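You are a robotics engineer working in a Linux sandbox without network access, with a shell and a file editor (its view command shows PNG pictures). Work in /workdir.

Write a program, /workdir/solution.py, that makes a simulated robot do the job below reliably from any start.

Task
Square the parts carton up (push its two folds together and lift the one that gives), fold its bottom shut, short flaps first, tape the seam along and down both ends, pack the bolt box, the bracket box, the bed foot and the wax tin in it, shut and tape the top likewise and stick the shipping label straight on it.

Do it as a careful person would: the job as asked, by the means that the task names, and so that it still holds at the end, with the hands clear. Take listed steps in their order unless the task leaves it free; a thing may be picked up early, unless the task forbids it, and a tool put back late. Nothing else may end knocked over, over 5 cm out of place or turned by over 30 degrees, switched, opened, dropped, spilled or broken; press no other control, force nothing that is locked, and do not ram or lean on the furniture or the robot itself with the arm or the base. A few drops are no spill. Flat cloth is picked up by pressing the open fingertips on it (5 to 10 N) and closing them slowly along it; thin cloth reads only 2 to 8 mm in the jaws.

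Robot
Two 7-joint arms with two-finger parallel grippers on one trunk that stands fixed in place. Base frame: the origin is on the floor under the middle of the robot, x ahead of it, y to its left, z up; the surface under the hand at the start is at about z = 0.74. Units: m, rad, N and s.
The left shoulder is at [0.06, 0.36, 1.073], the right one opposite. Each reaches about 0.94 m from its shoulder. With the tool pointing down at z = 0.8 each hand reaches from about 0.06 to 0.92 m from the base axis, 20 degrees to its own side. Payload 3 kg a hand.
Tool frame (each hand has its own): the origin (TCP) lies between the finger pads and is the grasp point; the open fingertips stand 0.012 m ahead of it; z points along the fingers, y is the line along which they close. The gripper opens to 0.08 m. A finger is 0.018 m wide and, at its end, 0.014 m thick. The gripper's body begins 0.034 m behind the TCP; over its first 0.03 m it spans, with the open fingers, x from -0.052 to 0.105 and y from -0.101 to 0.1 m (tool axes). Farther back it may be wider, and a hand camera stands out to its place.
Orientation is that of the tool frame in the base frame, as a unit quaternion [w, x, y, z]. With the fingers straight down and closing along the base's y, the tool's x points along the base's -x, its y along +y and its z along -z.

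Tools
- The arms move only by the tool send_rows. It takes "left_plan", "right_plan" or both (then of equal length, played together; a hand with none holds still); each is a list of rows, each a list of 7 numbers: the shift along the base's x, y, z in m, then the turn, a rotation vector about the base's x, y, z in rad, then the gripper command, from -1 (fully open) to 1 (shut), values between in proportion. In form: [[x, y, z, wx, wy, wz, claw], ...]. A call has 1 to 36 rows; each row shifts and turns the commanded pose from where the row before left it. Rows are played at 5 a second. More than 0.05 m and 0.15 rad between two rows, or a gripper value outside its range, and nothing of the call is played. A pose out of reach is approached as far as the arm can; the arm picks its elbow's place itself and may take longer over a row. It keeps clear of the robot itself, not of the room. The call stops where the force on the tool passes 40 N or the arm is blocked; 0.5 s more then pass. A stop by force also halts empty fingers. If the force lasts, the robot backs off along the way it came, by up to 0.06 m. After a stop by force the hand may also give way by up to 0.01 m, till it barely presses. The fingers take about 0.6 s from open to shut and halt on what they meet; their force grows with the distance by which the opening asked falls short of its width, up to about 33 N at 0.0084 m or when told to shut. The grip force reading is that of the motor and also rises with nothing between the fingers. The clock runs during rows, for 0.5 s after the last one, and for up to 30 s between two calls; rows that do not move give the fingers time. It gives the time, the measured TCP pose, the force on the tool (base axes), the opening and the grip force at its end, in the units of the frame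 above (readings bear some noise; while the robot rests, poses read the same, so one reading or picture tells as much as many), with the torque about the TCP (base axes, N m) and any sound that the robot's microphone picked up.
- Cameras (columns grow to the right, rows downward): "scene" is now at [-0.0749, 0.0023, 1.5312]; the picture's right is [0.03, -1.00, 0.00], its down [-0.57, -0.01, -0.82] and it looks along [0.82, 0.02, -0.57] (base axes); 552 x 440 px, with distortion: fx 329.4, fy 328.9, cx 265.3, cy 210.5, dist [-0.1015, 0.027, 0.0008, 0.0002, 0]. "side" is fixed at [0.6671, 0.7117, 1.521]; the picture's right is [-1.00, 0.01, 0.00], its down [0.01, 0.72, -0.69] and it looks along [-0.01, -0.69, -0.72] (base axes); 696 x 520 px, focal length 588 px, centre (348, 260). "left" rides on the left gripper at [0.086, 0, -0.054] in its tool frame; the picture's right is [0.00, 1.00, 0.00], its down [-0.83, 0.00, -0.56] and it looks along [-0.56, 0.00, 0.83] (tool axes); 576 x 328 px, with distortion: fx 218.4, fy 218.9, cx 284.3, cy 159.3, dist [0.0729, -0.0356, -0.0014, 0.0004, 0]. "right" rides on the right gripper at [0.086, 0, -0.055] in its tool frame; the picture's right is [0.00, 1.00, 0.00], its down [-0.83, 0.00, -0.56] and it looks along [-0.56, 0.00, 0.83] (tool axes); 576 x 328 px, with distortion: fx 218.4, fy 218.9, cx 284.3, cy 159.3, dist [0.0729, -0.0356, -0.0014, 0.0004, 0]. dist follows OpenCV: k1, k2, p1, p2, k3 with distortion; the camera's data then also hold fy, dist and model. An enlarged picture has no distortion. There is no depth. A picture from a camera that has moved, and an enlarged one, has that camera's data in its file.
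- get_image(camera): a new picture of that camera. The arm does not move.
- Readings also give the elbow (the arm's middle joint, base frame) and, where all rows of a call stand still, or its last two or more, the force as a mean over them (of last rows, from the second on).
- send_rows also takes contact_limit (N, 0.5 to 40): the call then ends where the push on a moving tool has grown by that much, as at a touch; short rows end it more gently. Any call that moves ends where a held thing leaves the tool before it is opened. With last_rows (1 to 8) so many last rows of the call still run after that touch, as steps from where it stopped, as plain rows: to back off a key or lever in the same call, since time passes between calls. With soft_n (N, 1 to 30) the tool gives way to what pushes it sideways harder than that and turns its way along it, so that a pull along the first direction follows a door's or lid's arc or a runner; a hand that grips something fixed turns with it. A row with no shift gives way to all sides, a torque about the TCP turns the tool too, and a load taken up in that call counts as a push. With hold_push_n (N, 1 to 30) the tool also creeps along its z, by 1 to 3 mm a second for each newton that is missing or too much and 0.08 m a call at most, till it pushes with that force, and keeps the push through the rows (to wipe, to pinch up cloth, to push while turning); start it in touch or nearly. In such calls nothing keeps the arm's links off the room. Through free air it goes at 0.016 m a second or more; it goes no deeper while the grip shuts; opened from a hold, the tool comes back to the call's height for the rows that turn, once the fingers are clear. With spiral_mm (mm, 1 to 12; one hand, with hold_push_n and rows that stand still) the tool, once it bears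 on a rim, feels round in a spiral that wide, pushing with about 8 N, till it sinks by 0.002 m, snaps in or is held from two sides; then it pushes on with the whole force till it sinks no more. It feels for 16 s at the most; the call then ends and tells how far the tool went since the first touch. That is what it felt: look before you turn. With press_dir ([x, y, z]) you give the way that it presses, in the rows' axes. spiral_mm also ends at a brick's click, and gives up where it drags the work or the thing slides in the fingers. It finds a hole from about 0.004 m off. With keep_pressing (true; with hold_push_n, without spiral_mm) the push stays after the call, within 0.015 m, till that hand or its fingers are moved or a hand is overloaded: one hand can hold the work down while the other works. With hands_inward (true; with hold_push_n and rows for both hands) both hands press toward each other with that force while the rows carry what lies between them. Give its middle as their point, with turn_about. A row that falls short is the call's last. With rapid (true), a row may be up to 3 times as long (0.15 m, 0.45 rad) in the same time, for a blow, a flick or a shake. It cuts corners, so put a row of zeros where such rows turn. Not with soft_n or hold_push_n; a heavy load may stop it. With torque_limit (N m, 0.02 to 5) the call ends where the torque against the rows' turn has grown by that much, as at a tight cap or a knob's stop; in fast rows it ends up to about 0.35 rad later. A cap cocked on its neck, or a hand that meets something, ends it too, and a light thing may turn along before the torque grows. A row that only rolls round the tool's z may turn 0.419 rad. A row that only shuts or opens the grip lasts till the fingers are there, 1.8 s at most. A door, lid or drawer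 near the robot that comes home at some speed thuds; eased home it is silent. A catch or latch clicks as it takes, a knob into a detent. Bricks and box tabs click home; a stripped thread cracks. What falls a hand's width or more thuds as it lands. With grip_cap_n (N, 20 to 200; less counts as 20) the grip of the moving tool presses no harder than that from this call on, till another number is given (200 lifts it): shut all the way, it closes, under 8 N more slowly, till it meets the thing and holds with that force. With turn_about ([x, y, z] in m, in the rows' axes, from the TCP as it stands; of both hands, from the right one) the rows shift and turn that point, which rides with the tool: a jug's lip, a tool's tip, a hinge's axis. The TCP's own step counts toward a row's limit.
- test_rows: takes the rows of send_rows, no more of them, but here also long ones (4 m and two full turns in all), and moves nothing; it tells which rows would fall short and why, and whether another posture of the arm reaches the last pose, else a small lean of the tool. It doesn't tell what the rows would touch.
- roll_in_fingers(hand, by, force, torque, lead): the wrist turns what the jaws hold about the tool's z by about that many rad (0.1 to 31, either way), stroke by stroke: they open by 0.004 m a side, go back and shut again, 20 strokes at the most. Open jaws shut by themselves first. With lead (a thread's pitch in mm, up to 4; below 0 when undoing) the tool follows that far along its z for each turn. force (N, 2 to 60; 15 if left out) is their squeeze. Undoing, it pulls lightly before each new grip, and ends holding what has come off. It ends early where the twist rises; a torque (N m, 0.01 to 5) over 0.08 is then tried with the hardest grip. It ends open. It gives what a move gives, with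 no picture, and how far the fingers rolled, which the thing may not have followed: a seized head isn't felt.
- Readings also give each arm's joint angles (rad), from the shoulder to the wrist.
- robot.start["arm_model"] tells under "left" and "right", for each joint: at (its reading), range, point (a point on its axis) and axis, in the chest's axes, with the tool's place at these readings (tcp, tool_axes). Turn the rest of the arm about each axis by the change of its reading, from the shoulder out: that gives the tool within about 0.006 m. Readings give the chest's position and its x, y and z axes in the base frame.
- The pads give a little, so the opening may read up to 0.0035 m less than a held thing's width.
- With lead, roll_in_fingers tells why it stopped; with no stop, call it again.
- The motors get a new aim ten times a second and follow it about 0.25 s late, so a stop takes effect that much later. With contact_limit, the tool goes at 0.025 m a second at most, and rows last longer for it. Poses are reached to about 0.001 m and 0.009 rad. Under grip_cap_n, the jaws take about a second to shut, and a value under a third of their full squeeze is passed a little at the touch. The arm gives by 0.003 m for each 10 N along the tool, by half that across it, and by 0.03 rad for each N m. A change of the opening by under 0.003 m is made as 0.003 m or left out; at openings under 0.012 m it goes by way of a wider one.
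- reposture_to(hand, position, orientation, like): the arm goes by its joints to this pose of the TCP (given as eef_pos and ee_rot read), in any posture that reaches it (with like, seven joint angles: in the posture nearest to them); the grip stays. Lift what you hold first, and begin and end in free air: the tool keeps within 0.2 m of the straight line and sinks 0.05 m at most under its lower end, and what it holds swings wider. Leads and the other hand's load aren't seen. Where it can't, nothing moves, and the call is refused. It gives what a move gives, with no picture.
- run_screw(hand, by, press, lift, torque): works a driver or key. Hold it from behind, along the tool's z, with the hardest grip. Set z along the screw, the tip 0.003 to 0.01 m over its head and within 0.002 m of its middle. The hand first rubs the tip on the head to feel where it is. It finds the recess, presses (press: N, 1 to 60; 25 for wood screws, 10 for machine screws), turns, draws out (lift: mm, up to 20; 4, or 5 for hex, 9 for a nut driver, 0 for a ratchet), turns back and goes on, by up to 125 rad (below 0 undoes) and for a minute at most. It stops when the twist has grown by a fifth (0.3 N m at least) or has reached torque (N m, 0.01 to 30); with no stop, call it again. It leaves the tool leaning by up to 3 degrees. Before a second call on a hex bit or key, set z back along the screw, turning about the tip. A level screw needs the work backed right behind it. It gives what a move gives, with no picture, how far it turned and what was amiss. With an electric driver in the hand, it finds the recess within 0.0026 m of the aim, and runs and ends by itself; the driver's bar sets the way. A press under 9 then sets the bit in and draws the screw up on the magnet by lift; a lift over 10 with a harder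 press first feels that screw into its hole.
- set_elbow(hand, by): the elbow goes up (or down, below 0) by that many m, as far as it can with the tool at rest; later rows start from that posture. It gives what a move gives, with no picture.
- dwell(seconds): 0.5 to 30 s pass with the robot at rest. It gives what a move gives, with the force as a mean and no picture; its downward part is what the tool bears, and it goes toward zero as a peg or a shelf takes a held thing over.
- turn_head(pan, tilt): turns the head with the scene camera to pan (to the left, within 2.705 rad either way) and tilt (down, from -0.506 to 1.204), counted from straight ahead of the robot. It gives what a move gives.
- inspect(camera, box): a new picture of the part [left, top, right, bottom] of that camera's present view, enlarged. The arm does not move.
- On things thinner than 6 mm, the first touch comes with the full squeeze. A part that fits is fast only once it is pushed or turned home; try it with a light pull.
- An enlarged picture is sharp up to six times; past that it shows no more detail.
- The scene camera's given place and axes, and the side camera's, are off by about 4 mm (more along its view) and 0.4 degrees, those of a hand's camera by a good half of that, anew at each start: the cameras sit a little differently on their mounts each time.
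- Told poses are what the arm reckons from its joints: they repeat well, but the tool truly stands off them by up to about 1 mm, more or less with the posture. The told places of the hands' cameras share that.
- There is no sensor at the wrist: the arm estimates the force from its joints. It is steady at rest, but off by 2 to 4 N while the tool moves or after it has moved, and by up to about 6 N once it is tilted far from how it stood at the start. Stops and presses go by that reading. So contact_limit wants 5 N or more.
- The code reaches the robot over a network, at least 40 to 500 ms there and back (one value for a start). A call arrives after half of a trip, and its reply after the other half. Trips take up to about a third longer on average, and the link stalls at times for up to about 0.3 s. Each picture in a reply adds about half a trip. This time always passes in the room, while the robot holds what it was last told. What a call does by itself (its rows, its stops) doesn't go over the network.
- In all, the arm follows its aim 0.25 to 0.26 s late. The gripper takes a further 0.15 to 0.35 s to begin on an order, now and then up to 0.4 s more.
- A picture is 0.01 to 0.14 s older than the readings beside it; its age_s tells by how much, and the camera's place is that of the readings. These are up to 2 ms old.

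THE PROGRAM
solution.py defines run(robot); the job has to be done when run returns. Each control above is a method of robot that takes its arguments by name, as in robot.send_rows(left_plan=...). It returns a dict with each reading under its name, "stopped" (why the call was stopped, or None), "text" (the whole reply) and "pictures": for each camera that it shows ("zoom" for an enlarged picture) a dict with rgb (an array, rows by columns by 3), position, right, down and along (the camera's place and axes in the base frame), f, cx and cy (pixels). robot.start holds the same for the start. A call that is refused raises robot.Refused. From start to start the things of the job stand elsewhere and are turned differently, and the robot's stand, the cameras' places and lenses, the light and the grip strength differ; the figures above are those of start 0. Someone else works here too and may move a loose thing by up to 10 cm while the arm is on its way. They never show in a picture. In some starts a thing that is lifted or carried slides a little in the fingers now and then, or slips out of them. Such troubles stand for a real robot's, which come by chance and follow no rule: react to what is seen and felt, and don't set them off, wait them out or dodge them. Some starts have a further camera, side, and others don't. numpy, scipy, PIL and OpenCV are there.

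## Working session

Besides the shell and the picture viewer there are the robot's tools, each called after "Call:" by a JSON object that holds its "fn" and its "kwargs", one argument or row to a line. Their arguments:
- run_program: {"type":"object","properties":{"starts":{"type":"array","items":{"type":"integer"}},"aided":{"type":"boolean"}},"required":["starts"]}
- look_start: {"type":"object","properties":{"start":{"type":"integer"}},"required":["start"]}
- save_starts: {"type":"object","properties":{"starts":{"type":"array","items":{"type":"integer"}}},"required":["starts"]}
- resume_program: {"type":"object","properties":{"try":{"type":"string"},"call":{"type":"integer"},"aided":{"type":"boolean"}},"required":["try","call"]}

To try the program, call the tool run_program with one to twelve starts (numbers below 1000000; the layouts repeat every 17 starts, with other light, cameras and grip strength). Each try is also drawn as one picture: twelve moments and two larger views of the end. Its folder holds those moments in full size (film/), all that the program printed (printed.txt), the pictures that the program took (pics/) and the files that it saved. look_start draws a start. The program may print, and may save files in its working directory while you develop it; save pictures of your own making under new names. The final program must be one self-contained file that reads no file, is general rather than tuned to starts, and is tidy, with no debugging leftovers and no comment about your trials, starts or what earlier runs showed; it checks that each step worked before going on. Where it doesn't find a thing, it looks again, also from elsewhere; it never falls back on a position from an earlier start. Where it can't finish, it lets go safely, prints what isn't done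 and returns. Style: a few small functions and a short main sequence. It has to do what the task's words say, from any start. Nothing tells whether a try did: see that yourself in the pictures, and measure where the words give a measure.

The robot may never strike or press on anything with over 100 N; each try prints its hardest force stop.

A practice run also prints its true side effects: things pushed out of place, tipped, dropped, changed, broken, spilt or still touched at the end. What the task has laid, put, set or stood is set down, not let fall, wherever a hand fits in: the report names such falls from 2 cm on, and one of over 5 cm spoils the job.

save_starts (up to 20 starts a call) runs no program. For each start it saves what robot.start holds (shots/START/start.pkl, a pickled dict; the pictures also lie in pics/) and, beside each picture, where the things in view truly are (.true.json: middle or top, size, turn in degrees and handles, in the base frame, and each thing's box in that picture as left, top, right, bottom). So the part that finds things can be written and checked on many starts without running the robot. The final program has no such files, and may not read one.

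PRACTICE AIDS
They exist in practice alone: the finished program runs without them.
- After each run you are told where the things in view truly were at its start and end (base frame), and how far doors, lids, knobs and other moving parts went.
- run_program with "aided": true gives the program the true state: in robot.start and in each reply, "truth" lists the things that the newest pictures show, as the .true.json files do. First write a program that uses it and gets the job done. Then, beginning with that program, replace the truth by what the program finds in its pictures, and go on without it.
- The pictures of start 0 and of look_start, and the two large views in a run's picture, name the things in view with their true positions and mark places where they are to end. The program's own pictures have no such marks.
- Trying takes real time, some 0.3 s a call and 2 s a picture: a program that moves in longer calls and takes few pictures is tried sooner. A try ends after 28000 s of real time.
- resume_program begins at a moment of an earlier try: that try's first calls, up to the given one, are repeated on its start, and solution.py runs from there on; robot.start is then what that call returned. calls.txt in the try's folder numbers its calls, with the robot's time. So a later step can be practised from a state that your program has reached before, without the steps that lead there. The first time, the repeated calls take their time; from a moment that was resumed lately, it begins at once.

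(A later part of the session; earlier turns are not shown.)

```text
truly, at the start (base frame, m): parts carton middle [0.703, 0.102, 0.742], turned -83.0 degrees; bolt box middle [0.658, 0.331, 0.756], turned -15.0 degrees; parts carton inside top [0.659, 0.096, 0.818], turned -83.0 degrees; bracket box middle [0.888, -0.417, 0.757], turned 34.0 degrees; bed foot middle [0.801, 0.445, 0.758], turned 31.0 degrees; wax tin middle [0.731, -0.453, 0.752], turned 152.0 degrees; shipping label middle [0.879, 0.248, 0.815], turned -75.0 degrees; parts carton back bottom flap middle [0.633, -0.058, 0.751], turned to 0.0 degrees (shut 90.0, open 0.0); parts carton right wall middle [0.726, -0.082, 0.744], turned to 2.0 degrees (shut 90.0, open 0.0); parts carton back wall middle [0.721, -0.047, 0.751], turned to 178.0 degrees (shut 90.0, open 0.0); parts carton left bottom flap middle [0.614, 0.126, 0.748], turned to 0.0 degrees (shut 90.0, open 0.0); parts carton left wall middle [0.699, 0.137, 0.748], turned to 2.0 degrees (shut 90.0, open 0.0); red tape gun middle [0.764, -0.271, 0.769], turned 10.0 degrees; parts carton front bottom flap middle [0.615, 0.091, 0.742], turned to 0.0 degrees (shut 90.0, open 0.0); parts carton left top flap middle [0.783, 0.147, 0.748], turned to 0.0 degrees (shut 90.0, open 0.0); parts carton back top flap middle [0.81, -0.036, 0.751], turned to 0.0 degrees (shut 90.0, open 0.0)
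truly, at the end (base frame, m): parts carton middle [0.613, -0.001, 0.792], turned 134.0 degrees; bolt box middle [0.688, 0.078, 0.759], turned -136.0 degrees; parts carton inside top [0.669, 0.052, 0.748], turned 134.0 degrees; bracket box middle [0.686, 0.075, 0.792], turned 44.0 degrees; bed foot middle [0.634, 0.023, 0.761], turned -15.0 degrees; wax tin middle [0.635, 0.025, 0.792], turned 152.0 degrees; shipping label middle [0.642, 0.022, 0.845], turned -136.0 degrees; parts carton right top flap middle [0.616, 0.109, 0.836], turned to 94.9 degrees (shut 90.0, open 0.0); parts carton back top flap middle [0.692, 0.083, 0.843], turned to 90.3 degrees (shut 90.0, open 0.0); parts carton front top flap middle [0.641, 0.025, 0.843], turned to 90.3 degrees (shut 90.0, open 0.0); parts carton left top flap middle [0.716, 0.0, 0.839], turned to 90.0 degrees (shut 90.0, open 0.0); parts carton right wall middle [0.589, 0.135, 0.792], turned to 87.5 degrees (shut 90.0, open 0.0)
truly, parts that move: parts carton back bottom flap turns from 90 (shut) to 0 (open) degrees: 0 at the start, -2.3 to 90.4 on the way, 90 at the end; parts carton right wall turns from 90 (shut) to 0 (open) degrees: 2 at the start, 2 to 135.1 on the way, 87.5 at the end; parts carton back wall turns from 90 (shut) to 0 (open) degrees: 178 at the start, 45 to 178 on the way, 92.5 at the end; parts carton left bottom flap turns from 90 (shut) to 0 (open) degrees: 0 at the start, 0 to 159.8 on the way, 89.7 at the end; parts carton left wall turns from 90 (shut) to 0 (open) degrees: 2 at the start, 2 to 135.1 on the way, 87.5 at the end; parts carton front bottom flap turns from 90 (shut) to 0 (open) degrees: 0 at the start, -1.5 to 90.4 on the way, 90 at the end; parts carton left top flap turns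 from 90 (shut) to 0 (open) degrees: 0 at the start, -77.6 to 157.9 on the way, 90 at the end; parts carton back top flap turns from 90 (shut) to 0 (open) degrees: 0 at the start, -114.4 to 90.4 on the way, 90.3 at the end

start 23: the program ran to its end; ended at 705 s after 328 calls; force stops 0; side effects: none; picture: runs/058_start23/film.png
truly, at the start (base frame, m): parts carton middle [0.728, 0.211, 0.742], turned -93.0 degrees; bolt box middle [0.681, 0.524, 0.756], turned -153.0 degrees; parts carton inside top [0.684, 0.213, 0.818], turned -93.0 degrees; bracket box middle [0.785, -0.376, 0.757], turned -153.0 degrees; bed foot middle [0.783, 0.569, 0.758], turned -162.0 degrees; wax tin middle [0.656, -0.324, 0.752], turned 166.0 degrees; shipping label middle [0.856, 0.43, 0.815], turned -90.0 degrees; red tape gun middle [0.764, -0.171, 0.769], turned 10.0 degrees; parts carton right wall middle [0.717, 0.026, 0.744], turned to 2.0 degrees (shut 90.0, open 0.0); parts carton right bottom flap middle [0.633, 0.031, 0.744], turned to -0.0 degrees (shut 90.0, open 0.0); parts carton back wall middle [0.72, 0.061, 0.751], turned to 178.0 degrees (shut 90.0, open 0.0); parts carton back bottom flap middle [0.631, 0.066, 0.751], turned to 0.0 degrees (shut 90.0, open 0.0); parts carton back top flap middle [0.808, 0.056, 0.751], turned to 0.0 degrees (shut 90.0, open 0.0)
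truly, at the end (base frame, m): parts carton middle [0.585, 0.021, 0.792], turned 133.0 degrees; bolt box middle [0.664, 0.093, 0.759], turned -135.0 degrees; parts carton inside top [0.641, 0.074, 0.748], turned 133.0 degrees; bracket box middle [0.667, 0.095, 0.792], turned -137.0 degrees; bed foot middle [0.607, 0.038, 0.761], turned 139.0 degrees; wax tin middle [0.61, 0.041, 0.792], turned 120.0 degrees; shipping label middle [0.618, 0.039, 0.845], turned -135.0 degrees; parts carton right top flap middle [0.59, 0.128, 0.838], turned to 91.7 degrees (shut 90.0, open 0.0); parts carton back top flap middle [0.668, 0.101, 0.843], turned to 90.3 degrees (shut 90.0, open 0.0); parts carton front top flap middle [0.613, 0.047, 0.843], turned to 90.4 degrees (shut 90.0, open 0.0); parts carton right wall middle [0.564, 0.155, 0.792], turned to 89.3 degrees (shut 90.0, open 0.0); parts carton left top flap middle [0.691, 0.02, 0.837], turned to 93.1 degrees (shut 90.0, open 0.0)
truly, parts that move: parts carton right wall turns from 90 (shut) to 0 (open) degrees: 2 at the start, 2 to 91.8 on the way, 89.3 at the end; parts carton right bottom flap turns from 90 (shut) to 0 (open) degrees: -0 at the start, -0 to 165.5 on the way, 91.8 at the end; parts carton back wall turns from 90 (shut) to 0 (open) degrees: 178 at the start, 45 to 178 on the way, 90.7 at the end; parts carton back bottom flap turns from 90 (shut) to 0 (open) degrees: 0 at the start, -2.3 to 90.6 on the way, 90 at the end; parts carton back top flap turns from 90 (shut) to 0 (open) degrees: 0 at the start, -113.9 to 90.5 on the way, 90.3 at the end; parts carton left wall turns from 90 (shut) to 0 (open) degrees: 2 at the start, 2 to 135 on the way, 89.3 at the end; parts carton left bottom flap turns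 from 90 (shut) to 0 (open) degrees: 0 at the start, 0 to 161.3 on the way, 89.7 at the end; parts carton front bottom flap turns from 90 (shut) to 0 (open) degrees: 0 at the start, -0.1 to 90.7 on the way, 90 at the end

start 34: the program ran to its end; ended at 883 s after 390 calls; force stops 0; side effects: none; picture: runs/058_start34/film.png
truly, at the start (base frame, m): parts carton middle [0.671, 0.064, 0.742], turned -86.0 degrees; bolt box middle [0.893, 0.164, 0.756], turned 136.0 degrees; parts carton inside top [0.627, 0.061, 0.818], turned -86.0 degrees; bracket box middle [0.895, -0.18, 0.757], turned -3.0 degrees; bed foot middle [0.67, 0.346, 0.758], turned 161.0 degrees; wax tin middle [0.79, -0.465, 0.752], turned -170.0 degrees; shipping label middle [0.8, 0.323, 0.815], turned -74.0 degrees; parts carton left bottom flap middle [0.584, 0.094, 0.748], turned to 0.0 degrees (shut 90.0, open 0.0); parts carton back bottom flap middle [0.593, -0.091, 0.751], turned to 0.0 degrees (shut 90.0, open 0.0); parts carton left wall middle [0.669, 0.1, 0.748], turned to 2.0 degrees (shut 90.0, open 0.0); parts carton front bottom flap middle [0.583, 0.059, 0.742], turned to 0.0 degrees (shut 90.0, open 0.0); parts carton left top flap middle [0.754, 0.105, 0.748], turned to 0.0 degrees (shut 90.0, open 0.0); parts carton back wall middle [0.681, -0.085, 0.751], turned to 178.0 degrees (shut 90.0, open 0.0); label feeder middle [0.83, 0.331, 0.777], turned -74.0 degrees; parts carton front top flap middle [0.76, 0.07, 0.742], turned to 0.0 degrees (shut 90.0, open 0.0); red tape gun middle [0.764, -0.321, 0.769], turned 10.0 degrees
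truly, at the end (base frame, m): parts carton middle [0.612, -0.013, 0.792], turned 135.0 degrees; bolt box middle [0.686, 0.064, 0.759], turned 44.0 degrees; parts carton inside top [0.667, 0.041, 0.748], turned 135.0 degrees; bracket box middle [0.689, 0.07, 0.792], turned -135.0 degrees; bed foot middle [0.631, 0.016, 0.761], turned 12.0 degrees; wax tin middle [0.632, 0.016, 0.792], turned 87.0 degrees; shipping label middle [0.64, 0.0, 0.845], turned -136.0 degrees; parts carton right top flap middle [0.614, 0.097, 0.835], turned to 95.6 degrees (shut 90.0, open 0.0); parts carton front top flap middle [0.639, 0.013, 0.843], turned to 90.3 degrees (shut 90.0, open 0.0); parts carton back top flap middle [0.69, 0.072, 0.843], turned to 90.4 degrees (shut 90.0, open 0.0); parts carton left top flap middle [0.715, -0.011, 0.839], turned to 90.9 degrees (shut 90.0, open 0.0); parts carton right wall middle [0.586, 0.122, 0.792], turned to 87.4 degrees (shut 90.0, open 0.0)
truly, parts that move: parts carton left bottom flap turns from 90 (shut) to 0 (open) degrees: 0 at the start, 0 to 160.3 on the way, 89.7 at the end; parts carton back bottom flap turns from 90 (shut) to 0 (open) degrees: 0 at the start, -2.3 to 90.4 on the way, 90 at the end; parts carton left wall turns from 90 (shut) to 0 (open) degrees: 2 at the start, 2 to 135.1 on the way, 87.4 at the end; parts carton front bottom flap turns from 90 (shut) to 0 (open) degrees: 0 at the start, -1.5 to 90.4 on the way, 90 at the end; parts carton left top flap turns from 90 (shut) to 0 (open) degrees: 0 at the start, -77 to 156.1 on the way, 90.9 at the end; parts carton back wall turns from 90 (shut) to 0 (open) degrees: 178 at the start, 45 to 178 on the way, 92.6 at the end; parts carton front top flap turns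 from 90 (shut) to 0 (open) degrees: 0 at the start, -114.1 to 90.4 on the way, 90.3 at the end; parts carton back top flap turns from 90 (shut) to 0 (open) degrees: 0 at the start, -115.6 to 90.5 on the way, 90.4 at the end

start 35: the program ran to its end; ended at 762 s after 341 calls; force stops 0; side effects: none; picture: runs/058_start35/film.png
truly, at the start (base frame, m): parts carton middle [0.666, 0.1, 0.742], turned -87.0 degrees; bolt box middle [0.656, 0.502, 0.756], turned -43.0 degrees; parts carton inside top [0.621, 0.097, 0.818], turned -87.0 degrees; bracket box middle [0.848, -0.452, 0.757], turned 146.0 degrees; bed foot middle [0.652, 0.374, 0.758], turned -129.0 degrees; wax tin middle [0.749, -0.496, 0.752], turned 57.0 degrees; shipping label middle [0.906, 0.235, 0.815], turned -83.0 degrees; parts carton left bottom flap middle [0.579, 0.131, 0.748], turned to 0.0 degrees (shut 90.0, open 0.0); parts carton front bottom flap middle [0.577, 0.095, 0.742], turned to 0.0 degrees (shut 90.0, open 0.0); parts carton left wall middle [0.664, 0.135, 0.748], turned to 2.0 degrees (shut 90.0, open 0.0); parts carton back bottom flap middle [0.585, -0.054, 0.751], turned to 0.0 degrees (shut 90.0, open 0.0); parts carton left top flap middle [0.749, 0.139, 0.748], turned to 0.0 degrees (shut 90.0, open 0.0); parts carton back wall middle [0.673, -0.05, 0.751], turned to 178.0 degrees (shut 90.0, open 0.0); red tape gun middle [0.764, -0.271, 0.769], turned 10.0 degrees; parts carton front top flap middle [0.755, 0.104, 0.742], turned to 0.0 degrees (shut 90.0, open 0.0); parts carton back top flap middle [0.762, -0.046, 0.751], turned to 0.0 degrees (shut 90.0, open 0.0)
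truly, at the end (base frame, m): parts carton middle [0.608, -0.017, 0.792], turned 137.0 degrees; bolt box middle [0.676, 0.063, 0.759], turned -133.0 degrees; parts carton inside top [0.66, 0.039, 0.748], turned 137.0 degrees; bracket box middle [0.679, 0.066, 0.792], turned -133.0 degrees; bed foot middle [0.628, 0.011, 0.761], turned -127.0 degrees; wax tin middle [0.622, 0.01, 0.792], turned 56.0 degrees; shipping label middle [0.631, 0.008, 0.845], turned -134.0 degrees; parts carton right top flap middle [0.606, 0.093, 0.836], turned to 94.6 degrees (shut 90.0, open 0.0); parts carton front top flap middle [0.634, 0.011, 0.843], turned to 90.3 degrees (shut 90.0, open 0.0); parts carton back top flap middle [0.682, 0.071, 0.843], turned to 90.2 degrees (shut 90.0, open 0.0); parts carton left top flap middle [0.711, -0.011, 0.838], turned to 91.1 degrees (shut 90.0, open 0.0); parts carton right wall middle [0.577, 0.118, 0.792], turned to 87.5 degrees (shut 90.0, open 0.0)
truly, parts that move: parts carton left bottom flap turns from 90 (shut) to 0 (open) degrees: 0 at the start, 0 to 156.3 on the way, 89.7 at the end; parts carton front bottom flap turns from 90 (shut) to 0 (open) degrees: 0 at the start, -1.5 to 90.4 on the way, 90 at the end; parts carton left wall turns from 90 (shut) to 0 (open) degrees: 2 at the start, 2 to 135.1 on the way, 87.5 at the end; parts carton back bottom flap turns from 90 (shut) to 0 (open) degrees: 0 at the start, -2.4 to 90.5 on the way, 90 at the end; parts carton left top flap turns from 90 (shut) to 0 (open) degrees: 0 at the start, -77 to 159.5 on the way, 91.1 at the end; parts carton back wall turns from 90 (shut) to 0 (open) degrees: 178 at the start, 45 to 178 on the way, 92.5 at the end; parts carton front top flap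 turns from 90 (shut) to 0 (open) degrees: 0 at the start, -112.9 to 90.4 on the way, 90.3 at the end; parts carton back top flap turns from 90 (shut) to 0 (open) degrees: 0 at the start, -113.8 to 90.4 on the way, 90.2 at the end

start 36: the program ran to its end; ended at 957 s after 449 calls; force stops 5, the hardest at 45 N; side effects: none; picture: runs/058_start36/film.png
truly, at the start (base frame, m): parts carton middle [0.674, 0.247, 0.742], turned -91.0 degrees; bolt box middle [0.626, 0.468, 0.756], turned 110.0 degrees; parts carton inside top [0.63, 0.248, 0.818], turned -91.0 degrees; bracket box middle [0.912, -0.375, 0.757], turned -136.0 degrees; bed foot middle [0.733, 0.545, 0.758], turned 10.0 degrees; wax tin middle [0.68, -0.401, 0.752], turned -62.0 degrees; shipping label middle [0.856, 0.38, 0.815], turned -90.0 degrees; parts carton right bottom flap middle [0.585, 0.064, 0.744], turned to -0.0 degrees (shut 90.0, open 0.0); parts carton back wall middle [0.671, 0.097, 0.751], turned to 178.0 degrees (shut 90.0, open 0.0); parts carton back bottom flap middle [0.582, 0.099, 0.751], turned to 0.0 degrees (shut 90.0, open 0.0); parts carton back top flap middle [0.759, 0.095, 0.751], turned to 0.0 degrees (shut 90.0, open 0.0); red tape gun middle [0.764, -0.221, 0.769], turned 10.0 degrees; parts carton left bottom flap middle [0.59, 0.284, 0.748], turned to 0.0 degrees (shut 90.0, open 0.0); parts carton front bottom flap middle [0.585, 0.249, 0.742], turned to 0.0 degrees (shut 90.0, open 0.0); parts carton front top flap middle [0.763, 0.245, 0.742], turned to 0.0 degrees (shut 90.0, open 0.0); parts carton left wall middle [0.675, 0.282, 0.748], turned to 2.0 degrees (shut 90.0, open 0.0)
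truly, at the end (base frame, m): parts carton middle [0.571, 0.086, 0.792], turned 121.0 degrees; bolt box middle [0.654, 0.142, 0.759], turned -149.0 degrees; parts carton inside top [0.637, 0.125, 0.748], turned 121.0 degrees; bracket box middle [0.658, 0.146, 0.792], turned -149.0 degrees; bed foot middle [0.596, 0.105, 0.761], turned -34.0 degrees; wax tin middle [0.594, 0.106, 0.792], turned -89.0 degrees; shipping label middle [0.603, 0.102, 0.845], turned -148.0 degrees; parts carton right top flap middle [0.599, 0.192, 0.836], turned to 95.1 degrees (shut 90.0, open 0.0); parts carton back top flap middle [0.667, 0.15, 0.843], turned to 90.2 degrees (shut 90.0, open 0.0); parts carton front top flap middle [0.604, 0.106, 0.843], turned to 90.3 degrees (shut 90.0, open 0.0); parts carton right wall middle [0.578, 0.224, 0.792], turned to 87.8 degrees (shut 90.0, open 0.0); parts carton left top flap middle [0.672, 0.064, 0.839], turned to 90.0 degrees (shut 90.0, open 0.0); parts carton back wall middle [0.7, 0.169, 0.792], turned to 92.2 degrees (shut 90.0, open 0.0)
truly, parts that move: parts carton right bottom flap turns from 90 (shut) to 0 (open) degrees: -0 at the start, -0 to 172 on the way, 93.9 at the end; parts carton back wall turns from 90 (shut) to 0 (open) degrees: 178 at the start, 45 to 178 on the way, 92.2 at the end; parts carton back bottom flap turns from 90 (shut) to 0 (open) degrees: 0 at the start, -2.3 to 90.5 on the way, 90 at the end; parts carton back top flap turns from 90 (shut) to 0 (open) degrees: 0 at the start, -115.2 to 90.5 on the way, 90.2 at the end; parts carton left bottom flap turns from 90 (shut) to 0 (open) degrees: 0 at the start, 0 to 152.9 on the way, 89.7 at the end; parts carton front bottom flap turns from 90 (shut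) to 0 (open) degrees: 0 at the start, -1.4 to 90.4 on the way, 90 at the end; parts carton front top flap turns from 90 (shut) to 0 (open) degrees: 0 at the start, -114.3 to 90.4 on the way, 90.3 at the end; parts carton left wall turns from 90 (shut) to 0 (open) degrees: 2 at the start, 2 to 135.1 on the way, 87.8 at the end

start 37: the program ran to its end; ended at 440 s after 206 calls; force stops 0; side effects: bolt box was let fall 3 cm into its place; picture: runs/058_start37/film.png
truly, at the start (base frame, m): parts carton middle [0.715, 0.095, 0.742], turned -90.0 degrees; bolt box middle [0.756, 0.483, 0.756], turned 42.0 degrees; parts carton inside top [0.67, 0.095, 0.818], turned -90.0 degrees; bracket box middle [0.839, -0.41, 0.757], turned 16.0 degrees; bed foot middle [0.892, 0.223, 0.758], turned 115.0 degrees; wax tin middle [0.715, -0.484, 0.752], turned 119.0 degrees; shipping label middle [0.856, 0.33, 0.815], turned -90.0 degrees; parts carton right bottom flap middle [0.63, -0.09, 0.744], turned to -0.0 degrees (shut 90.0, open 0.0); parts carton back bottom flap middle [0.626, -0.055, 0.751], turned to 0.0 degrees (shut 90.0, open 0.0); parts carton right wall middle [0.715, -0.09, 0.744], turned to 2.0 degrees (shut 90.0, open 0.0); parts carton back wall middle [0.715, -0.055, 0.751], turned to 178.0 degrees (shut 90.0, open 0.0); parts carton left bottom flap middle [0.63, 0.13, 0.748], turned to 0.0 degrees (shut 90.0, open 0.0); parts carton front bottom flap middle [0.626, 0.095, 0.742], turned to 0.0 degrees (shut 90.0, open 0.0); red tape gun middle [0.764, -0.271, 0.769], turned 10.0 degrees; parts carton left wall middle [0.715, 0.13, 0.748], turned to 2.0 degrees (shut 90.0, open 0.0); parts carton right top flap middle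 [0.8, -0.09, 0.744], turned to -0.0 degrees (shut 90.0, open 0.0)
truly, at the end (base frame, m): parts carton middle [0.614, -0.014, 0.792], turned 135.0 degrees; bolt box middle [0.729, 0.151, 0.756], turned 45.0 degrees; parts carton inside top [0.668, 0.04, 0.748], turned 135.0 degrees; bracket box middle [0.839, -0.41, 0.757], turned 16.0 degrees; bed foot middle [0.665, 0.343, 0.758], turned 156.0 degrees; wax tin middle [0.715, -0.484, 0.752], turned 119.0 degrees; shipping label middle [0.856, 0.33, 0.815], turned -90.0 degrees; parts carton right top flap middle [0.567, 0.138, 0.868], turned to -41.8 degrees (shut 90.0, open 0.0); parts carton front top flap middle [0.59, -0.039, 0.86], turned to -63.1 degrees (shut 90.0, open 0.0); parts carton back top flap middle [0.73, 0.112, 0.877], turned to -27.2 degrees (shut 90.0, open 0.0)
truly, parts that move: parts carton right bottom flap turns from 90 (shut) to 0 (open) degrees: -0 at the start, -0 to 170.1 on the way, 92.6 at the end; parts carton back bottom flap turns from 90 (shut) to 0 (open) degrees: 0 at the start, -2.4 to 90.5 on the way, 90.1 at the end; parts carton right wall turns from 90 (shut) to 0 (open) degrees: 2 at the start, 2 to 135.1 on the way, 87.6 at the end; parts carton back wall turns from 90 (shut) to 0 (open) degrees: 178 at the start, 45 to 178 on the way, 92.4 at the end; parts carton left bottom flap turns from 90 (shut) to 0 (open) degrees: 0 at the start, 0 to 156.3 on the way, 89.9 at the end; parts carton front bottom flap turns from 90 (shut) to 0 (open) degrees: 0 at the start, -1.5 to 90.4 on the way, 90.2 at the end; parts carton left wall turns from 90 (shut) to 0 (open) degrees: 2 at the start, 2 to 135.1 on the way, 87.6 at the end; parts carton right top flap turns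 from 90 (shut) to 0 (open) degrees: -0 at the start, -77.9 to 0.4 on the way, -41.8 at the end

start 38: the program ran to its end; ended at 1420 s after 639 calls; force stops 1, the hardest at 45 N; side effects: none; picture: runs/058_start38/film.png
truly, at the start (base frame, m): parts carton middle [0.7, 0.094, 0.742], turned -93.0 degrees; bolt box middle [0.626, 0.283, 0.756], turned -10.0 degrees; parts carton inside top [0.656, 0.096, 0.818], turned -93.0 degrees; bracket box middle [0.864, -0.425, 0.757], turned 6.0 degrees; bed foot middle [0.877, 0.049, 0.758], turned 10.0 degrees; wax tin middle [0.737, -0.444, 0.752], turned -89.0 degrees; shipping label middle [0.834, 0.309, 0.815], turned -112.0 degrees; parts carton back bottom flap middle [0.604, -0.051, 0.751], turned to 0.0 degrees (shut 90.0, open 0.0); parts carton back wall middle [0.693, -0.056, 0.751], turned to 178.0 degrees (shut 90.0, open 0.0); red tape gun middle [0.764, -0.271, 0.769], turned 10.0 degrees; parts carton back top flap middle [0.782, -0.06, 0.751], turned to 0.0 degrees (shut 90.0, open 0.0); parts carton front bottom flap middle [0.612, 0.099, 0.742], turned to 0.0 degrees (shut 90.0, open 0.0); parts carton left bottom flap middle [0.617, 0.133, 0.748], turned to 0.0 degrees (shut 90.0, open 0.0)
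truly, at the end (base frame, m): parts carton middle [0.71, 0.034, 0.792], turned 150.0 degrees; bolt box middle [0.757, 0.13, 0.759], turned -120.0 degrees; parts carton inside top [0.749, 0.1, 0.748], turned 150.0 degrees; bracket box middle [0.758, 0.132, 0.792], turned 61.0 degrees; bed foot middle [0.722, 0.066, 0.761], turned -109.0 degrees; wax tin middle [0.721, 0.062, 0.792], turned -73.0 degrees; shipping label middle [0.834, 0.309, 0.815], turned -112.0 degrees; parts carton back top flap middle [0.769, 0.147, 0.87], turned to 44.1 degrees (shut 90.0, open 0.0); parts carton front top flap middle [0.724, 0.057, 0.87], turned to 44.8 degrees (shut 90.0, open 0.0); parts carton right top flap middle [0.683, 0.141, 0.835], turned to 96.1 degrees (shut 90.0, open 0.0); parts carton right wall middle [0.65, 0.158, 0.792], turned to 87.4 degrees (shut 90.0, open 0.0); parts carton left top flap middle [0.809, 0.063, 0.839], turned to 89.8 degrees (shut 90.0, open 0.0); red tape gun middle [0.879, -0.2, 0.769], turned -10.0 degrees; parts carton back wall middle [0.782, 0.17, 0.792], turned to 92.6 degrees (shut 90.0, open 0.0); parts carton back bottom flap middle [0.763, 0.137, 0.742], turned to 90.0 degrees (shut 90.0, open 0.0); parts carton front bottom flap middle [0.729, 0.067, 0.742], turned to 90.0 degrees (shut 90.0, open 0.0)
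truly, parts that move: parts carton back bottom flap turns from 90 (shut) to 0 (open) degrees: 0 at the start, -2.2 to 90.5 on the way, 90 at the end; parts carton back wall turns from 90 (shut) to 0 (open) degrees: 178 at the start, 45 to 178 on the way, 92.6 at the end; parts carton back top flap turns from 90 (shut) to 0 (open) degrees: 0 at the start, -115 to 90.4 on the way, 44.1 at the end; parts carton front bottom flap turns from 90 (shut) to 0 (open) degrees: 0 at the start, -1.4 to 90.4 on the way, 90 at the end; parts carton left bottom flap turns from 90 (shut) to 0 (open) degrees: 0 at the start, 0 to 156.9 on the way, 89.7 at the end; parts carton left wall turns from 90 (shut) to 0 (open) degrees: 2 at the start, 2 to 135.1 on the way, 87.4 at the end; parts carton left top flap turns from 90 (shut) to 0 (open) degrees: 0 at the start, -77.1 to 156.2 on the way, 89.8 at the end; parts carton front top flap turns from 90 (shut) to 0 (open) degrees: 0 at the start, -112.9 to 90.3 on the way, 44.8 at the end

start 39: the program ran to its end; ended at 969 s after 424 calls; force stops 0; side effects: none; picture: runs/058_start39/film.png
truly, at the start (base frame, m): bolt box middle [0.692, 0.331, 0.756], turned 173.0 degrees; parts carton inside top [0.67, 0.095, 0.818], turned -90.0 degrees; bracket box middle [0.861, -0.474, 0.757], turned -27.0 degrees; bed foot middle [0.821, 0.45, 0.758], turned -124.0 degrees; wax tin middle [0.759, -0.483, 0.752], turned 63.0 degrees; shipping label middle [0.856, 0.33, 0.815], turned -90.0 degrees; parts carton back bottom flap middle [0.626, -0.055, 0.751], turned to 0.0 degrees (shut 90.0, open 0.0); parts carton right bottom flap middle [0.63, -0.09, 0.744], turned to -0.0 degrees (shut 90.0, open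 0.0); parts carton back wall middle [0.715, -0.055, 0.751], turned to 178.0 degrees (shut 90.0, open 0.0); parts carton right wall middle [0.715, -0.09, 0.744], turned to 2.0 degrees (shut 90.0, open 0.0); parts carton left bottom flap middle [0.63, 0.13, 0.748], turned to 0.0 degrees (shut 90.0, open 0.0); parts carton front bottom flap middle [0.626, 0.095, 0.742], turned to 0.0 degrees (shut 90.0, open 0.0); parts carton left wall middle [0.715, 0.13, 0.748], turned to 2.0 degrees (shut 90.0, open 0.0); red tape gun middle [0.764, -0.271, 0.769], turned 10.0 degrees; parts carton right top flap middle [0.8, -0.09, 0.744], turned to -0.0 degrees (shut 90.0, open 0.0); parts carton back top flap middle [0.804, -0.055, 0.751], turned to 0.0 degrees (shut 90.0, open 0.0)
truly, at the end (base frame, m): parts carton middle [0.613, -0.013, 0.792], turned 137.0 degrees; bolt box middle [0.682, 0.072, 0.759], turned -133.0 degrees; parts carton inside top [0.665, 0.043, 0.748], turned 137.0 degrees; bracket box middle [0.682, 0.07, 0.792], turned 48.0 degrees; bed foot middle [0.632, 0.016, 0.761], turned -163.0 degrees; wax tin middle [0.63, 0.012, 0.792], turned 65.0 degrees; shipping label middle [0.636, 0.018, 0.845], turned -132.0 degrees; parts carton right top flap middle [0.61, 0.097, 0.834], turned to 97.3 degrees (shut 90.0, open 0.0); parts carton front top flap middle [0.639, 0.015, 0.843], turned to 90.3 degrees (shut 90.0, open 0.0); parts carton back top flap middle [0.687, 0.075, 0.843], turned to 90.3 degrees (shut 90.0, open 0.0); parts carton left top flap middle [0.715, -0.007, 0.839], turned to 90.0 degrees (shut 90.0, open 0.0); parts carton right wall middle [0.582, 0.122, 0.792], turned to 87.4 degrees (shut 90.0, open 0.0)
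truly, parts that move: parts carton back bottom flap turns from 90 (shut) to 0 (open) degrees: 0 at the start, -2.4 to 90.5 on the way, 90 at the end; parts carton right bottom flap turns from 90 (shut) to 0 (open) degrees: -0 at the start, -0 to 170 on the way, 92.7 at the end; parts carton back wall turns from 90 (shut) to 0 (open) degrees: 178 at the start, 45 to 178 on the way, 92.6 at the end; parts carton right wall turns from 90 (shut) to 0 (open) degrees: 2 at the start, 2 to 135.1 on the way, 87.4 at the end; parts carton left bottom flap turns from 90 (shut) to 0 (open) degrees: 0 at the start, 0 to 156.7 on the way, 89.7 at the end; parts carton front bottom flap turns from 90 (shut) to 0 (open) degrees: 0 at the start, -1.4 to 90.4 on the way, 90 at the end; parts carton left wall turns from 90 (shut) to 0 (open) degrees: 2 at the start, 2 to 135.1 on the way, 87.4 at the end; parts carton right top flap turns from 90 (shut) to 0 (open) degrees: -0 at the start, -76.5 to 170.2 on the way, 97.3 at the end

start 40: the program ran to its end; ended at 666 s after 319 calls; force stops 0; side effects: none; picture: runs/058_start40/film.png
truly, at the start (base frame, m): parts carton middle [0.728, 0.21, 0.742], turned -93.0 degrees; bolt box middle [0.681, 0.524, 0.756], turned -153.0 degrees; parts carton inside top [0.684, 0.213, 0.818], turned -93.0 degrees; bracket box middle [0.785, -0.376, 0.757], turned -153.0 degrees; bed foot middle [0.783, 0.569, 0.758], turned -162.0 degrees; wax tin middle [0.656, -0.324, 0.752], turned 166.0 degrees; shipping label middle [0.856, 0.43, 0.815], turned -90.0 degrees; parts carton right bottom flap middle [0.633, 0.031, 0.744], turned to -0.0 degrees (shut 90.0, open 0.0); parts carton back bottom flap middle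 [0.631, 0.066, 0.751], turned to 0.0 degrees (shut 90.0, open 0.0); red tape gun middle [0.764, -0.171, 0.769], turned 10.0 degrees; parts carton back wall middle [0.72, 0.061, 0.751], turned to 178.0 degrees (shut 90.0, open 0.0); parts carton left bottom flap middle [0.646, 0.25, 0.748], turned to 0.0 degrees (shut 90.0, open 0.0); parts carton front bottom flap middle [0.64, 0.216, 0.742], turned to 0.0 degrees (shut 90.0, open 0.0); parts carton left wall middle [0.731, 0.245, 0.748], turned to 2.0 degrees (shut 90.0, open 0.0); parts carton back top flap middle [0.808, 0.055, 0.751], turned to 0.0 degrees (shut 90.0, open 0.0); label feeder middle [0.886, 0.43, 0.777], turned -90.0 degrees
truly, at the end (base frame, m): parts carton middle [0.59, 0.019, 0.792], turned 135.0 degrees; bolt box middle [0.659, 0.094, 0.759], turned -133.0 degrees; parts carton inside top [0.644, 0.074, 0.748], turned 135.0 degrees; bracket box middle [0.661, 0.099, 0.792], turned -133.0 degrees; bed foot middle [0.607, 0.043, 0.761], turned 140.0 degrees; wax tin middle [0.607, 0.043, 0.792], turned 122.0 degrees; shipping label middle [0.616, 0.041, 0.845], turned -135.0 degrees; parts carton right top flap middle [0.59, 0.129, 0.836], turned to 95.3 degrees (shut 90.0, open 0.0); parts carton back top flap middle [0.667, 0.105, 0.843], turned to 90.3 degrees (shut 90.0, open 0.0); parts carton front top flap middle [0.617, 0.046, 0.843], turned to 90.3 degrees (shut 90.0, open 0.0); parts carton right wall middle [0.562, 0.155, 0.792], turned to 87.7 degrees (shut 90.0, open 0.0); parts carton left top flap middle [0.693, 0.023, 0.839], turned to 90.0 degrees (shut 90.0, open 0.0)
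truly, parts that move: parts carton right bottom flap turns from 90 (shut) to 0 (open) degrees: -0 at the start, -0 to 172 on the way, 94 at the end; parts carton back bottom flap turns from 90 (shut) to 0 (open) degrees: 0 at the start, -2.3 to 90.5 on the way, 90 at the end; parts carton back wall turns from 90 (shut) to 0 (open) degrees: 178 at the start, 45 to 178 on the way, 92.3 at the end; parts carton left bottom flap turns from 90 (shut) to 0 (open) degrees: 0 at the start, 0 to 151.3 on the way, 89.7 at the end; parts carton front bottom flap turns from 90 (shut) to 0 (open) degrees: 0 at the start, -1.5 to 90.4 on the way, 90 at the end; parts carton left wall turns from 90 (shut) to 0 (open) degrees: 2 at the start, 2 to 135.1 on the way, 87.7 at the end; parts carton back top flap turns from 90 (shut) to 0 (open) degrees: 0 at the start, -113.9 to 90.5 on the way, 90.3 at the end; parts carton left top flap turns from 90 (shut) to 0 (open) degrees: 0 at the start, -77.4 to 156.2 on the way, 90 at the end
```

```bash
cd /workdir; for s in 22 30 31 32 23 34 35 36 37 38 39 40; do echo "== $s"; grep -E '^!' runs/058_start$s/log.txt | cut -c1-190 | head -14; tail -1 runs/058_start$s/log.txt | cut -c1-200; done
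```

```text
== 22
!  saw DN lo90 sh95 e-8,-4,0.0
!  saw DN lo90 sh95 e-38,74,89.0
!  saw UP lo-36 sh2 e-34,76,-89.0
!  SNAG Snag missed the flap
!  saw UP lo-32 sh0 e-33,71,-89.8
!  SNAG Snag missed the flap
!  saw UP lo-30 sh2 e-30,73,88.2
!  STOP shift_by_flap 693 call 185 stopped in row 2 (left hand): the force on the tool passed its limit at 46 N (the readings are from after the stop); the commanded pose is now the measured
!  SNAG Snag stopped in row 2 (left hand): the force on the tool passed its limit at 46 N (the readings are from after the stop); the commanded pose is now the measured one
!  saw UP lo-32 sh12 e-14,74,85.5
!  SNAG Snag missed the flap
!  saw UP lo-32 sh14 e-4,81,86.9
!  SNAG Snag missed the flap
!  saw UP lo-25 sh16 e-1,76,87.8
! EXC Failed(Snag('stopped in row 12 (left hand): the force on the tool passed its limit at 40 N (the readings are from after the stop); the commanded pose is now the measured one')) [('complete', 164
== 30
!  STOP break_open 625 call 27 stopped in row 7 (left hand): the force on the tool passed its limit at 40 N (the readings are from after the stop); the commanded pose is now the measured one
!  SNAG Snag stopped in row 7 (left hand): the force on the tool passed its limit at 40 N (the readings are from after the stop); the commanded pose is now the measured one
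!  STOP lay_tape 909 call 99 stopped in row 7 (right hand): the held thing left the tool; the commanded pose is now the measured one
!  SNAG Snag stopped in row 7 (right hand): the held thing left the tool; the commanded pose is now the measured one
!  FALLEN red tape gun 0 x1.014 y-0.266 ya123
! EXC Failed('no hand gets at the fallen tape gun') [('complete', 1640), ('complete', 1486), ('logged', 1638), ('tape', 1406), ('restore_gun', 1388), ('drag_gun', 1128), ('nudge', 1112)]
! EXC Failed('no hand gets at the fallen tape gun') [('complete', 1640), ('complete', 1486), ('logged', 1638), ('tape', 1406), ('restore_gun', 1388), ('drag_gun', 1128), ('nudge', 1112)]
== 31
!  STOP carry 1086 call 219 stopped in row 6 (right hand): the held thing left the tool; the commanded pose is now the measured one
!  SNAG Snag stopped in row 6 (right hand): the held thing left the tool; the commanded pose is now the measured one
!  STOP lift_gun 864 call 268 stopped in row 17 (right hand): the held thing left the tool; the commanded pose is now the measured one
!  SNAG Snag stopped in row 17 (right hand): the held thing left the tool; the commanded pose is now the measured one
!  FALLEN red tape gun 1 x0.819 y-0.028 ya45
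! EXC Failed('no hand gets at the fallen tape gun') [('complete', 1640), ('complete', 1486), ('logged', 1638), ('tape', 1406), ('restore_gun', 1388), ('drag_gun', 1128), ('nudge', 1112)]
! EXC Failed('no hand gets at the fallen tape gun') [('complete', 1640), ('complete', 1486), ('logged', 1638), ('tape', 1406), ('restore_gun', 1388), ('drag_gun', 1128), ('nudge', 1112)]
== 32
DONE t=666
== 23
!  STOP square_up 658 call 28 a hand fell short of its aim
!. 59.5 #28 square_up r F1,-6,21 e0,0,0 g79.4 right hand out of reach, approached as far as the arm can: row 1 (row 1: the arm is stretched; short
!  SNAG Snag a hand fell short of its aim
!  saw UP lo-65 sh-42 e2,-6,1.0
DONE t=704
== 34
!  SNAG Snag the wax tin is no longer there
!  STOP rub_down 1205 call 382 stopped in row 3 (left hand): the held thing left the tool; the commanded pose is now the measured one
!  SNAG Snag stopped in row 3 (left hand): the held thing left the tool; the commanded pose is now the measured one
DONE t=882
== 35
!  STOP lift_gun 864 call 227 stopped in row 8 (right hand): the held thing left the tool; the commanded pose is now the measured one
!  SNAG Snag stopped in row 8 (right hand): the held thing left the tool; the commanded pose is now the measured one
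!  FALLEN red tape gun 0 x0.787 y-0.257 ya4
DONE t=761
== 36
!  STOP carry 1086 call 169 stopped in row 1 (left hand): the held thing left the tool; the commanded pose is now the measured one
!  SNAG Snag stopped in row 1 (left hand): the held thing left the tool; the commanded pose is now the measured one
!  STOP carry 1086 call 182 stopped in row 7 (left hand): the held thing left the tool; the commanded pose is now the measured one
!  SNAG Snag stopped in row 7 (left hand): the held thing left the tool; the commanded pose is now the measured one
!  STOP carry 1086 call 196 stopped in row 12 (left hand): the held thing left the tool; the commanded pose is now the measured one
!  SNAG Snag stopped in row 12 (left hand): the held thing left the tool; the commanded pose is now the measured one
!  STOP put_gun_back 933 call 320 stopped in row 11 (right hand): the force on the tool passed its limit at 45 N (the readings are from after the stop); the commanded pose is now the measure
!  SNAG Snag stopped in row 11 (right hand): the force on the tool passed its limit at 45 N (the readings are from after the stop); the commanded pose is now the measured one
!  FALLEN red tape gun 3 x0.717 y-0.159 ya145
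!  FALLEN red tape gun 3 x0.729 y-0.078 ya-166
!  FALLEN red tape gun 3 x0.708 y-0.014 ya-161
!  FALLEN red tape gun 0 x0.670 y-0.025 ya-99
!  STOP nudge 1114 call 347 stopped in row 7 (right hand): the force on the tool passed its limit at 40 N (the readings are from after the stop); the commanded pose is now the measured one
!  SNAG Snag stopped in row 7 (right hand): the force on the tool passed its limit at 40 N (the readings are from after the stop); the commanded pose is now the measured one
DONE t=956
== 37
!  SNAG Snag missed the flap
! EXC Failed('cannot find the bolt box') [('complete', 1640), ('complete', 1486), ('logged', 1638), ('pack', 1604), ('pack', 1452), ('survey', 1282)]
! EXC Failed('cannot find the bolt box') [('complete', 1640), ('complete', 1486), ('logged', 1638), ('pack', 1604), ('pack', 1452), ('survey', 1282)]
== 38
!  STOP carry 1086 call 32 stopped in row 1 (left hand): the held thing left the tool; the commanded pose is now the measured one
!  SNAG Snag stopped in row 1 (left hand): the held thing left the tool; the commanded pose is now the measured one
!  STOP lay_tape 914 call 314 stopped in row 19 (left hand): the held thing left the tool; the commanded pose is now the measured one
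!  SNAG Snag stopped in row 19 (left hand): the held thing left the tool; the commanded pose is now the measured one
!  FALLEN red tape gun 0 x0.831 y-0.263 ya9
!  STOP lay_tape 905 call 360 a hand fell short of its aim
!.785.2 #360 lay_tape r F-4,1,-7 e0,0,0 g21.9 right hand out of reach, approached as far as the arm can: row 11 (row 11: the arm is stretched; sho
!  SNAG Snag a hand fell short of its aim
!  STOP lift_gun 864 call 390 stopped in row 23 (right hand): the held thing left the tool; the commanded pose is now the measured one
!  SNAG Snag stopped in row 23 (right hand): the held thing left the tool; the commanded pose is now the measured one
!  FALLEN red tape gun 0 x0.782 y-0.157 ya-80
!  FALLEN red tape gun 0 x0.785 y-0.217 ya-80
!  STOP lay_tape 905 call 436 a hand fell short of its aim
!.962.5 #436 lay_tape r F-1,0,-8 e0,0,0 g21.9 right hand out of reach, approached as far as the arm can: row 12 (row 12: the arm is stretched; sho
! EXC Failed(Snag('a hand fell short of its aim')) [('complete', 1640), ('complete', 1491)]
== 39
!  STOP lay_tape 906 call 71 stopped in row 1 (right hand): the held thing left the tool; the commanded pose is now the measured one
!  SNAG Snag stopped in row 1 (right hand): the held thing left the tool; the commanded pose is now the measured one
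!  FALLEN red tape gun 0 x0.920 y-0.098 ya150
!  FALLEN red tape gun 0 x0.742 y-0.219 ya152
!  STOP hang_and_lay 1164 call 93 stopped in row 9 (right hand): the held thing left the tool; the commanded pose is now the measured one
!  SNAG Snag stopped in row 9 (right hand): the held thing left the tool; the commanded pose is now the measured one
!  FALLEN red tape gun 0 x0.808 y-0.197 ya164
!  FALLEN red tape gun 0 x0.687 y-0.196 ya164
!  STOP carry 1085 call 218 stopped in row 2 (left hand): the held thing left the tool; the commanded pose is now the measured one
!  SNAG Snag stopped in row 2 (left hand): the held thing left the tool; the commanded pose is now the measured one
!  SNAG Snag the shipping label is no longer there
!  SNAG Snag the shipping label is no longer there
!  SNAG Snag the shipping label is no longer there
DONE t=968
== 40
!  saw DN lo90 sh95 e-6,-2,0.0
!  saw UP lo-63 sh-38 e-5,-4,0.5
!  saw UP lo90 sh95 e-6,-2,-0.1
DONE t=666
```

```bash
cd /workdir; cat dev/lg; sed -n '/tape /,$p' runs/058_start22/log.txt | cut -c1-170 | sed -n '1,75p'
```

```text
#!/bin/bash
# lg [n last runs] [grep -v pattern]
date +%T; for d in $(ls -d /workdir/runs/*/|tail -${1:-1}); do echo "== $(basename $d)"; cat $d/log.txt | sed 's/  */ /g; s/\[ /[/g; s/ \]/]/g' | grep -v -E "${2:-^\.}" | cut -c1-220; done
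   near red tape gun moved 3,2,0 e3.0,1.2,-1.0
.139.3 #65 grip_handle/gr r F-1,1,1 e0,0,-1 g22.0
140.9 #67 L10 tape* x0.660 y0.042 ya-49 DN lo90 sh93 sk-3
   hold al-0.8 ac2.1 up-4.7 sag0.0 true al-3.1 y-0.7 sag-0.1 gap 22.0
.147.1 #68 lift_gun r F-2,-2,-6 e0,1,-1 g22.0
148.6 #70 L11 tape* x0.660 y0.042 ya-49 DN lo90 sh93 sk-2 | red tape gun 0.770,-0.244,0.952 y-24 t90
   hold al-1.5 ac2.1 up-4.7 sag0.2 true al-2.4 y-0.7 sag0.1 gap 22.0
.151.9 #71 lay_tape r F-3,0,-7 e1,0,0 g22.0
.153.3 #72 lay_tape/pr r F-1,0,-6 e1,1,-0 g22.0
.154.9 #74 lay_tape/pr r F3,-6,-4 e3,-3,0 g22.0
   felt wall -0.3
.157.1 #75 lay_tape r F1,-5,-6 e2,-2,0 g22.0
.169.0 #82 lay_tape/pr r F0,-1,7 e-1,1,4 g22.0
.169.8 #83 lay_tape/pr r F0,-1,9 e-1,1,6 g22.0
.171.8 #84 lay_tape r F1,-2,9 e-0,1,6 g22.0
.179.6 #87 lay_tape/pr l F-3,5,19 e-0,-1,9 g49.6
.180.3 #88 lay_tape/pr l F-6,6,24 e-0,-1,11 g50.0
.183.5 #89 lay_tape r F-1,1,2 e-3,2,3 g22.0
.195.7 #95 lay_tape/pr r F-1,3,-4 e-3,2,0 g22.0
   felt wall -2.6
.200.7 #97 lay_tape r F-7,8,4 e-7,5,5 g22.4
.204.6 #99 back_off/gr l F0,3,-1 e1,-2,11 g70.0
.221.8 #105 put_gun_back/gr r F0,0,1 e-2,2,0 g60.0
.224.0 #106 put_gun_back r F0,-1,0 e-3,1,0 g60.0
237.1 #111 L12 tape x0.651 y0.043 ya-55 DN lo90 sh94 sk-3
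   saw DN lo74 sh159 e-0,-5,0.2
   saw DN lo90 sh95 e-0,-4,0.2
   tape_along 47 50 51 53 52 51 51 49 49 47
243.0 #114 L13 tape* x0.651 y0.043 ya-55 DN lo90 sh94 sk-3 | red tape gun 0.764,-0.268,0.769 y9 t0
   tape_down_ends 48 49 46 45 62 73 72 71
246.7 #117 L14 turn x0.651 y0.043 ya-55 DN lo90 sh94 sk-3
   saw DN lo90 sh95 e-3,-3,1.0
   tape_along 45 48 51 51 52 49 50 49 47 48
.254.3 #119 turn_over/bo l F7,7,-1 e2,3,1 g79.6 r F-9,-6,3 e-2,-3,-0 g80.0
.267.7 #121 turn_over/bo l F-1,8,-1 e-0,3,0 g80.0 r F-1,-4,0 e1,-6,1 g80.0
277.3 #127 L15 turn x0.664 y0.039 ya0 UP lo0 sh0 sk-3
   saw DN lo90 sh95 e-1,-3,0.4
   tape_along 12 8 16 19 13 13 0 1 -5 0
.284.2 #129 turn_over/bo l F-1,7,0 e1,2,0 g80.0 r F0,-7,0 e-0,-2,1 g80.0
.294.3 #131 turn_over/bo l F0,8,0 e0,3,-1 g80.0 r F-1,-5,-1 e0,-4,0 g80.0
302.1 #136 L16 turn x0.661 y0.041 ya0 DN lo90 sh91 sk-3
   saw DN lo90 sh95 e1,-4,-2.0
   tape_along 47 49 46 48 53 51 53 51 48 44
.308.8 #138 turn_over/bo l F1,7,-1 e2,5,-0 g80.0 r F-2,-6,-1 e1,-3,0 g80.0
.319.1 #140 turn_over/bo l F1,7,-2 e1,5,-1 g80.0 r F-2,-6,-2 e0,-3,-1 g80.0
326.8 #145 L17 turn x0.670 y0.041 ya0 UP lo1 sh0 sk-3
   saw DN lo90 sh95 e-1,-3,1.5
   tape_along 15 17 14 12 14 15 1 0 -1 0
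.333.6 #147 turn_over/bo l F-1,6,-1 e2,3,-1 g80.0 r F-2,-4,-2 e1,-3,0 g80.0
.343.9 #149 turn_over/bo l F0,8,-2 e2,4,-2 g80.0 r F1,-4,2 e1,-4,-1 g80.0
351.6 #154 L18 turn x0.647 y0.041 ya0 UP lo1 sh0 sk-3
!  saw DN lo90 sh95 e-8,-4,0.0
   tape_along 12 13 8 14 17 13 4 3 -2 -1
.356.6 #155 turn_over/tr l F0,2,0 e3,2,0 g80.0
.358.4 #156 turn_over/bo l F-1,5,-2 e3,4,-1 g80.0 r F-1,-4,-2 e2,-3,-0 g80.0
.368.5 #158 turn_over/bo l F0,8,3 e3,4,0 g80.0 r F-2,-2,0 e1,-3,0 g80.0
.370.5 #159 turn_over/bo l F0,2,-2 e3,2,-1 g80.0
.371.7 #160 turn_over/bo l F1,2,0 e3,3,-2 g80.0
.376.1 #161 home/tr l F0,0,1 e3,3,-1 g80.0
376.1 #163 L19 turn x0.670 y-0.039 ya-91 DN lo90 sh91 sk-3
!  saw DN lo90 sh95 e-38,74,89.0
   tape_along -15 -49 -47 -52 0 0 1 0 0 0
!  saw UP lo-36 sh2 e-34,76,-89.0
.379.6 #164 shift_by_fla/tr l F-1,2,-1 e3,3,-1 g60.0
.380.8 #165 shift_by_fla l F-3,11,31 e8,8,17 g58.4 r0.04
.383.0 #166 pinch_card/gr l F-3,11,30 e8,7,16 g0.0 r0.07
!  SNAG Snag missed the flap
.384.8 #167 back_off/gr l F-3,10,30 e7,6,16 g20.0 r0.06
.386.4 #168 back_off l F-1,1,-1 e3,3,-2 g20.0
.387.8 #169 back_off/gr r F0,0,0 e2,-2,-1 g80.0
.392.0 #171 home/tr l F-2,1,0 e2,4,-1 g80.0
392.0 #173 L20 spread x0.670 y-0.049 ya-91 DN lo90 sh91 sk-2
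!  saw UP lo-32 sh0 e-33,71,-89.8
.395.2 #174 shift_by_fla/tr l F-1,1,1 e3,4,-2 g60.0
.396.4 #175 shift_by_fla l F-2,14,29 e7,7,15 g58.4 r0.04
```

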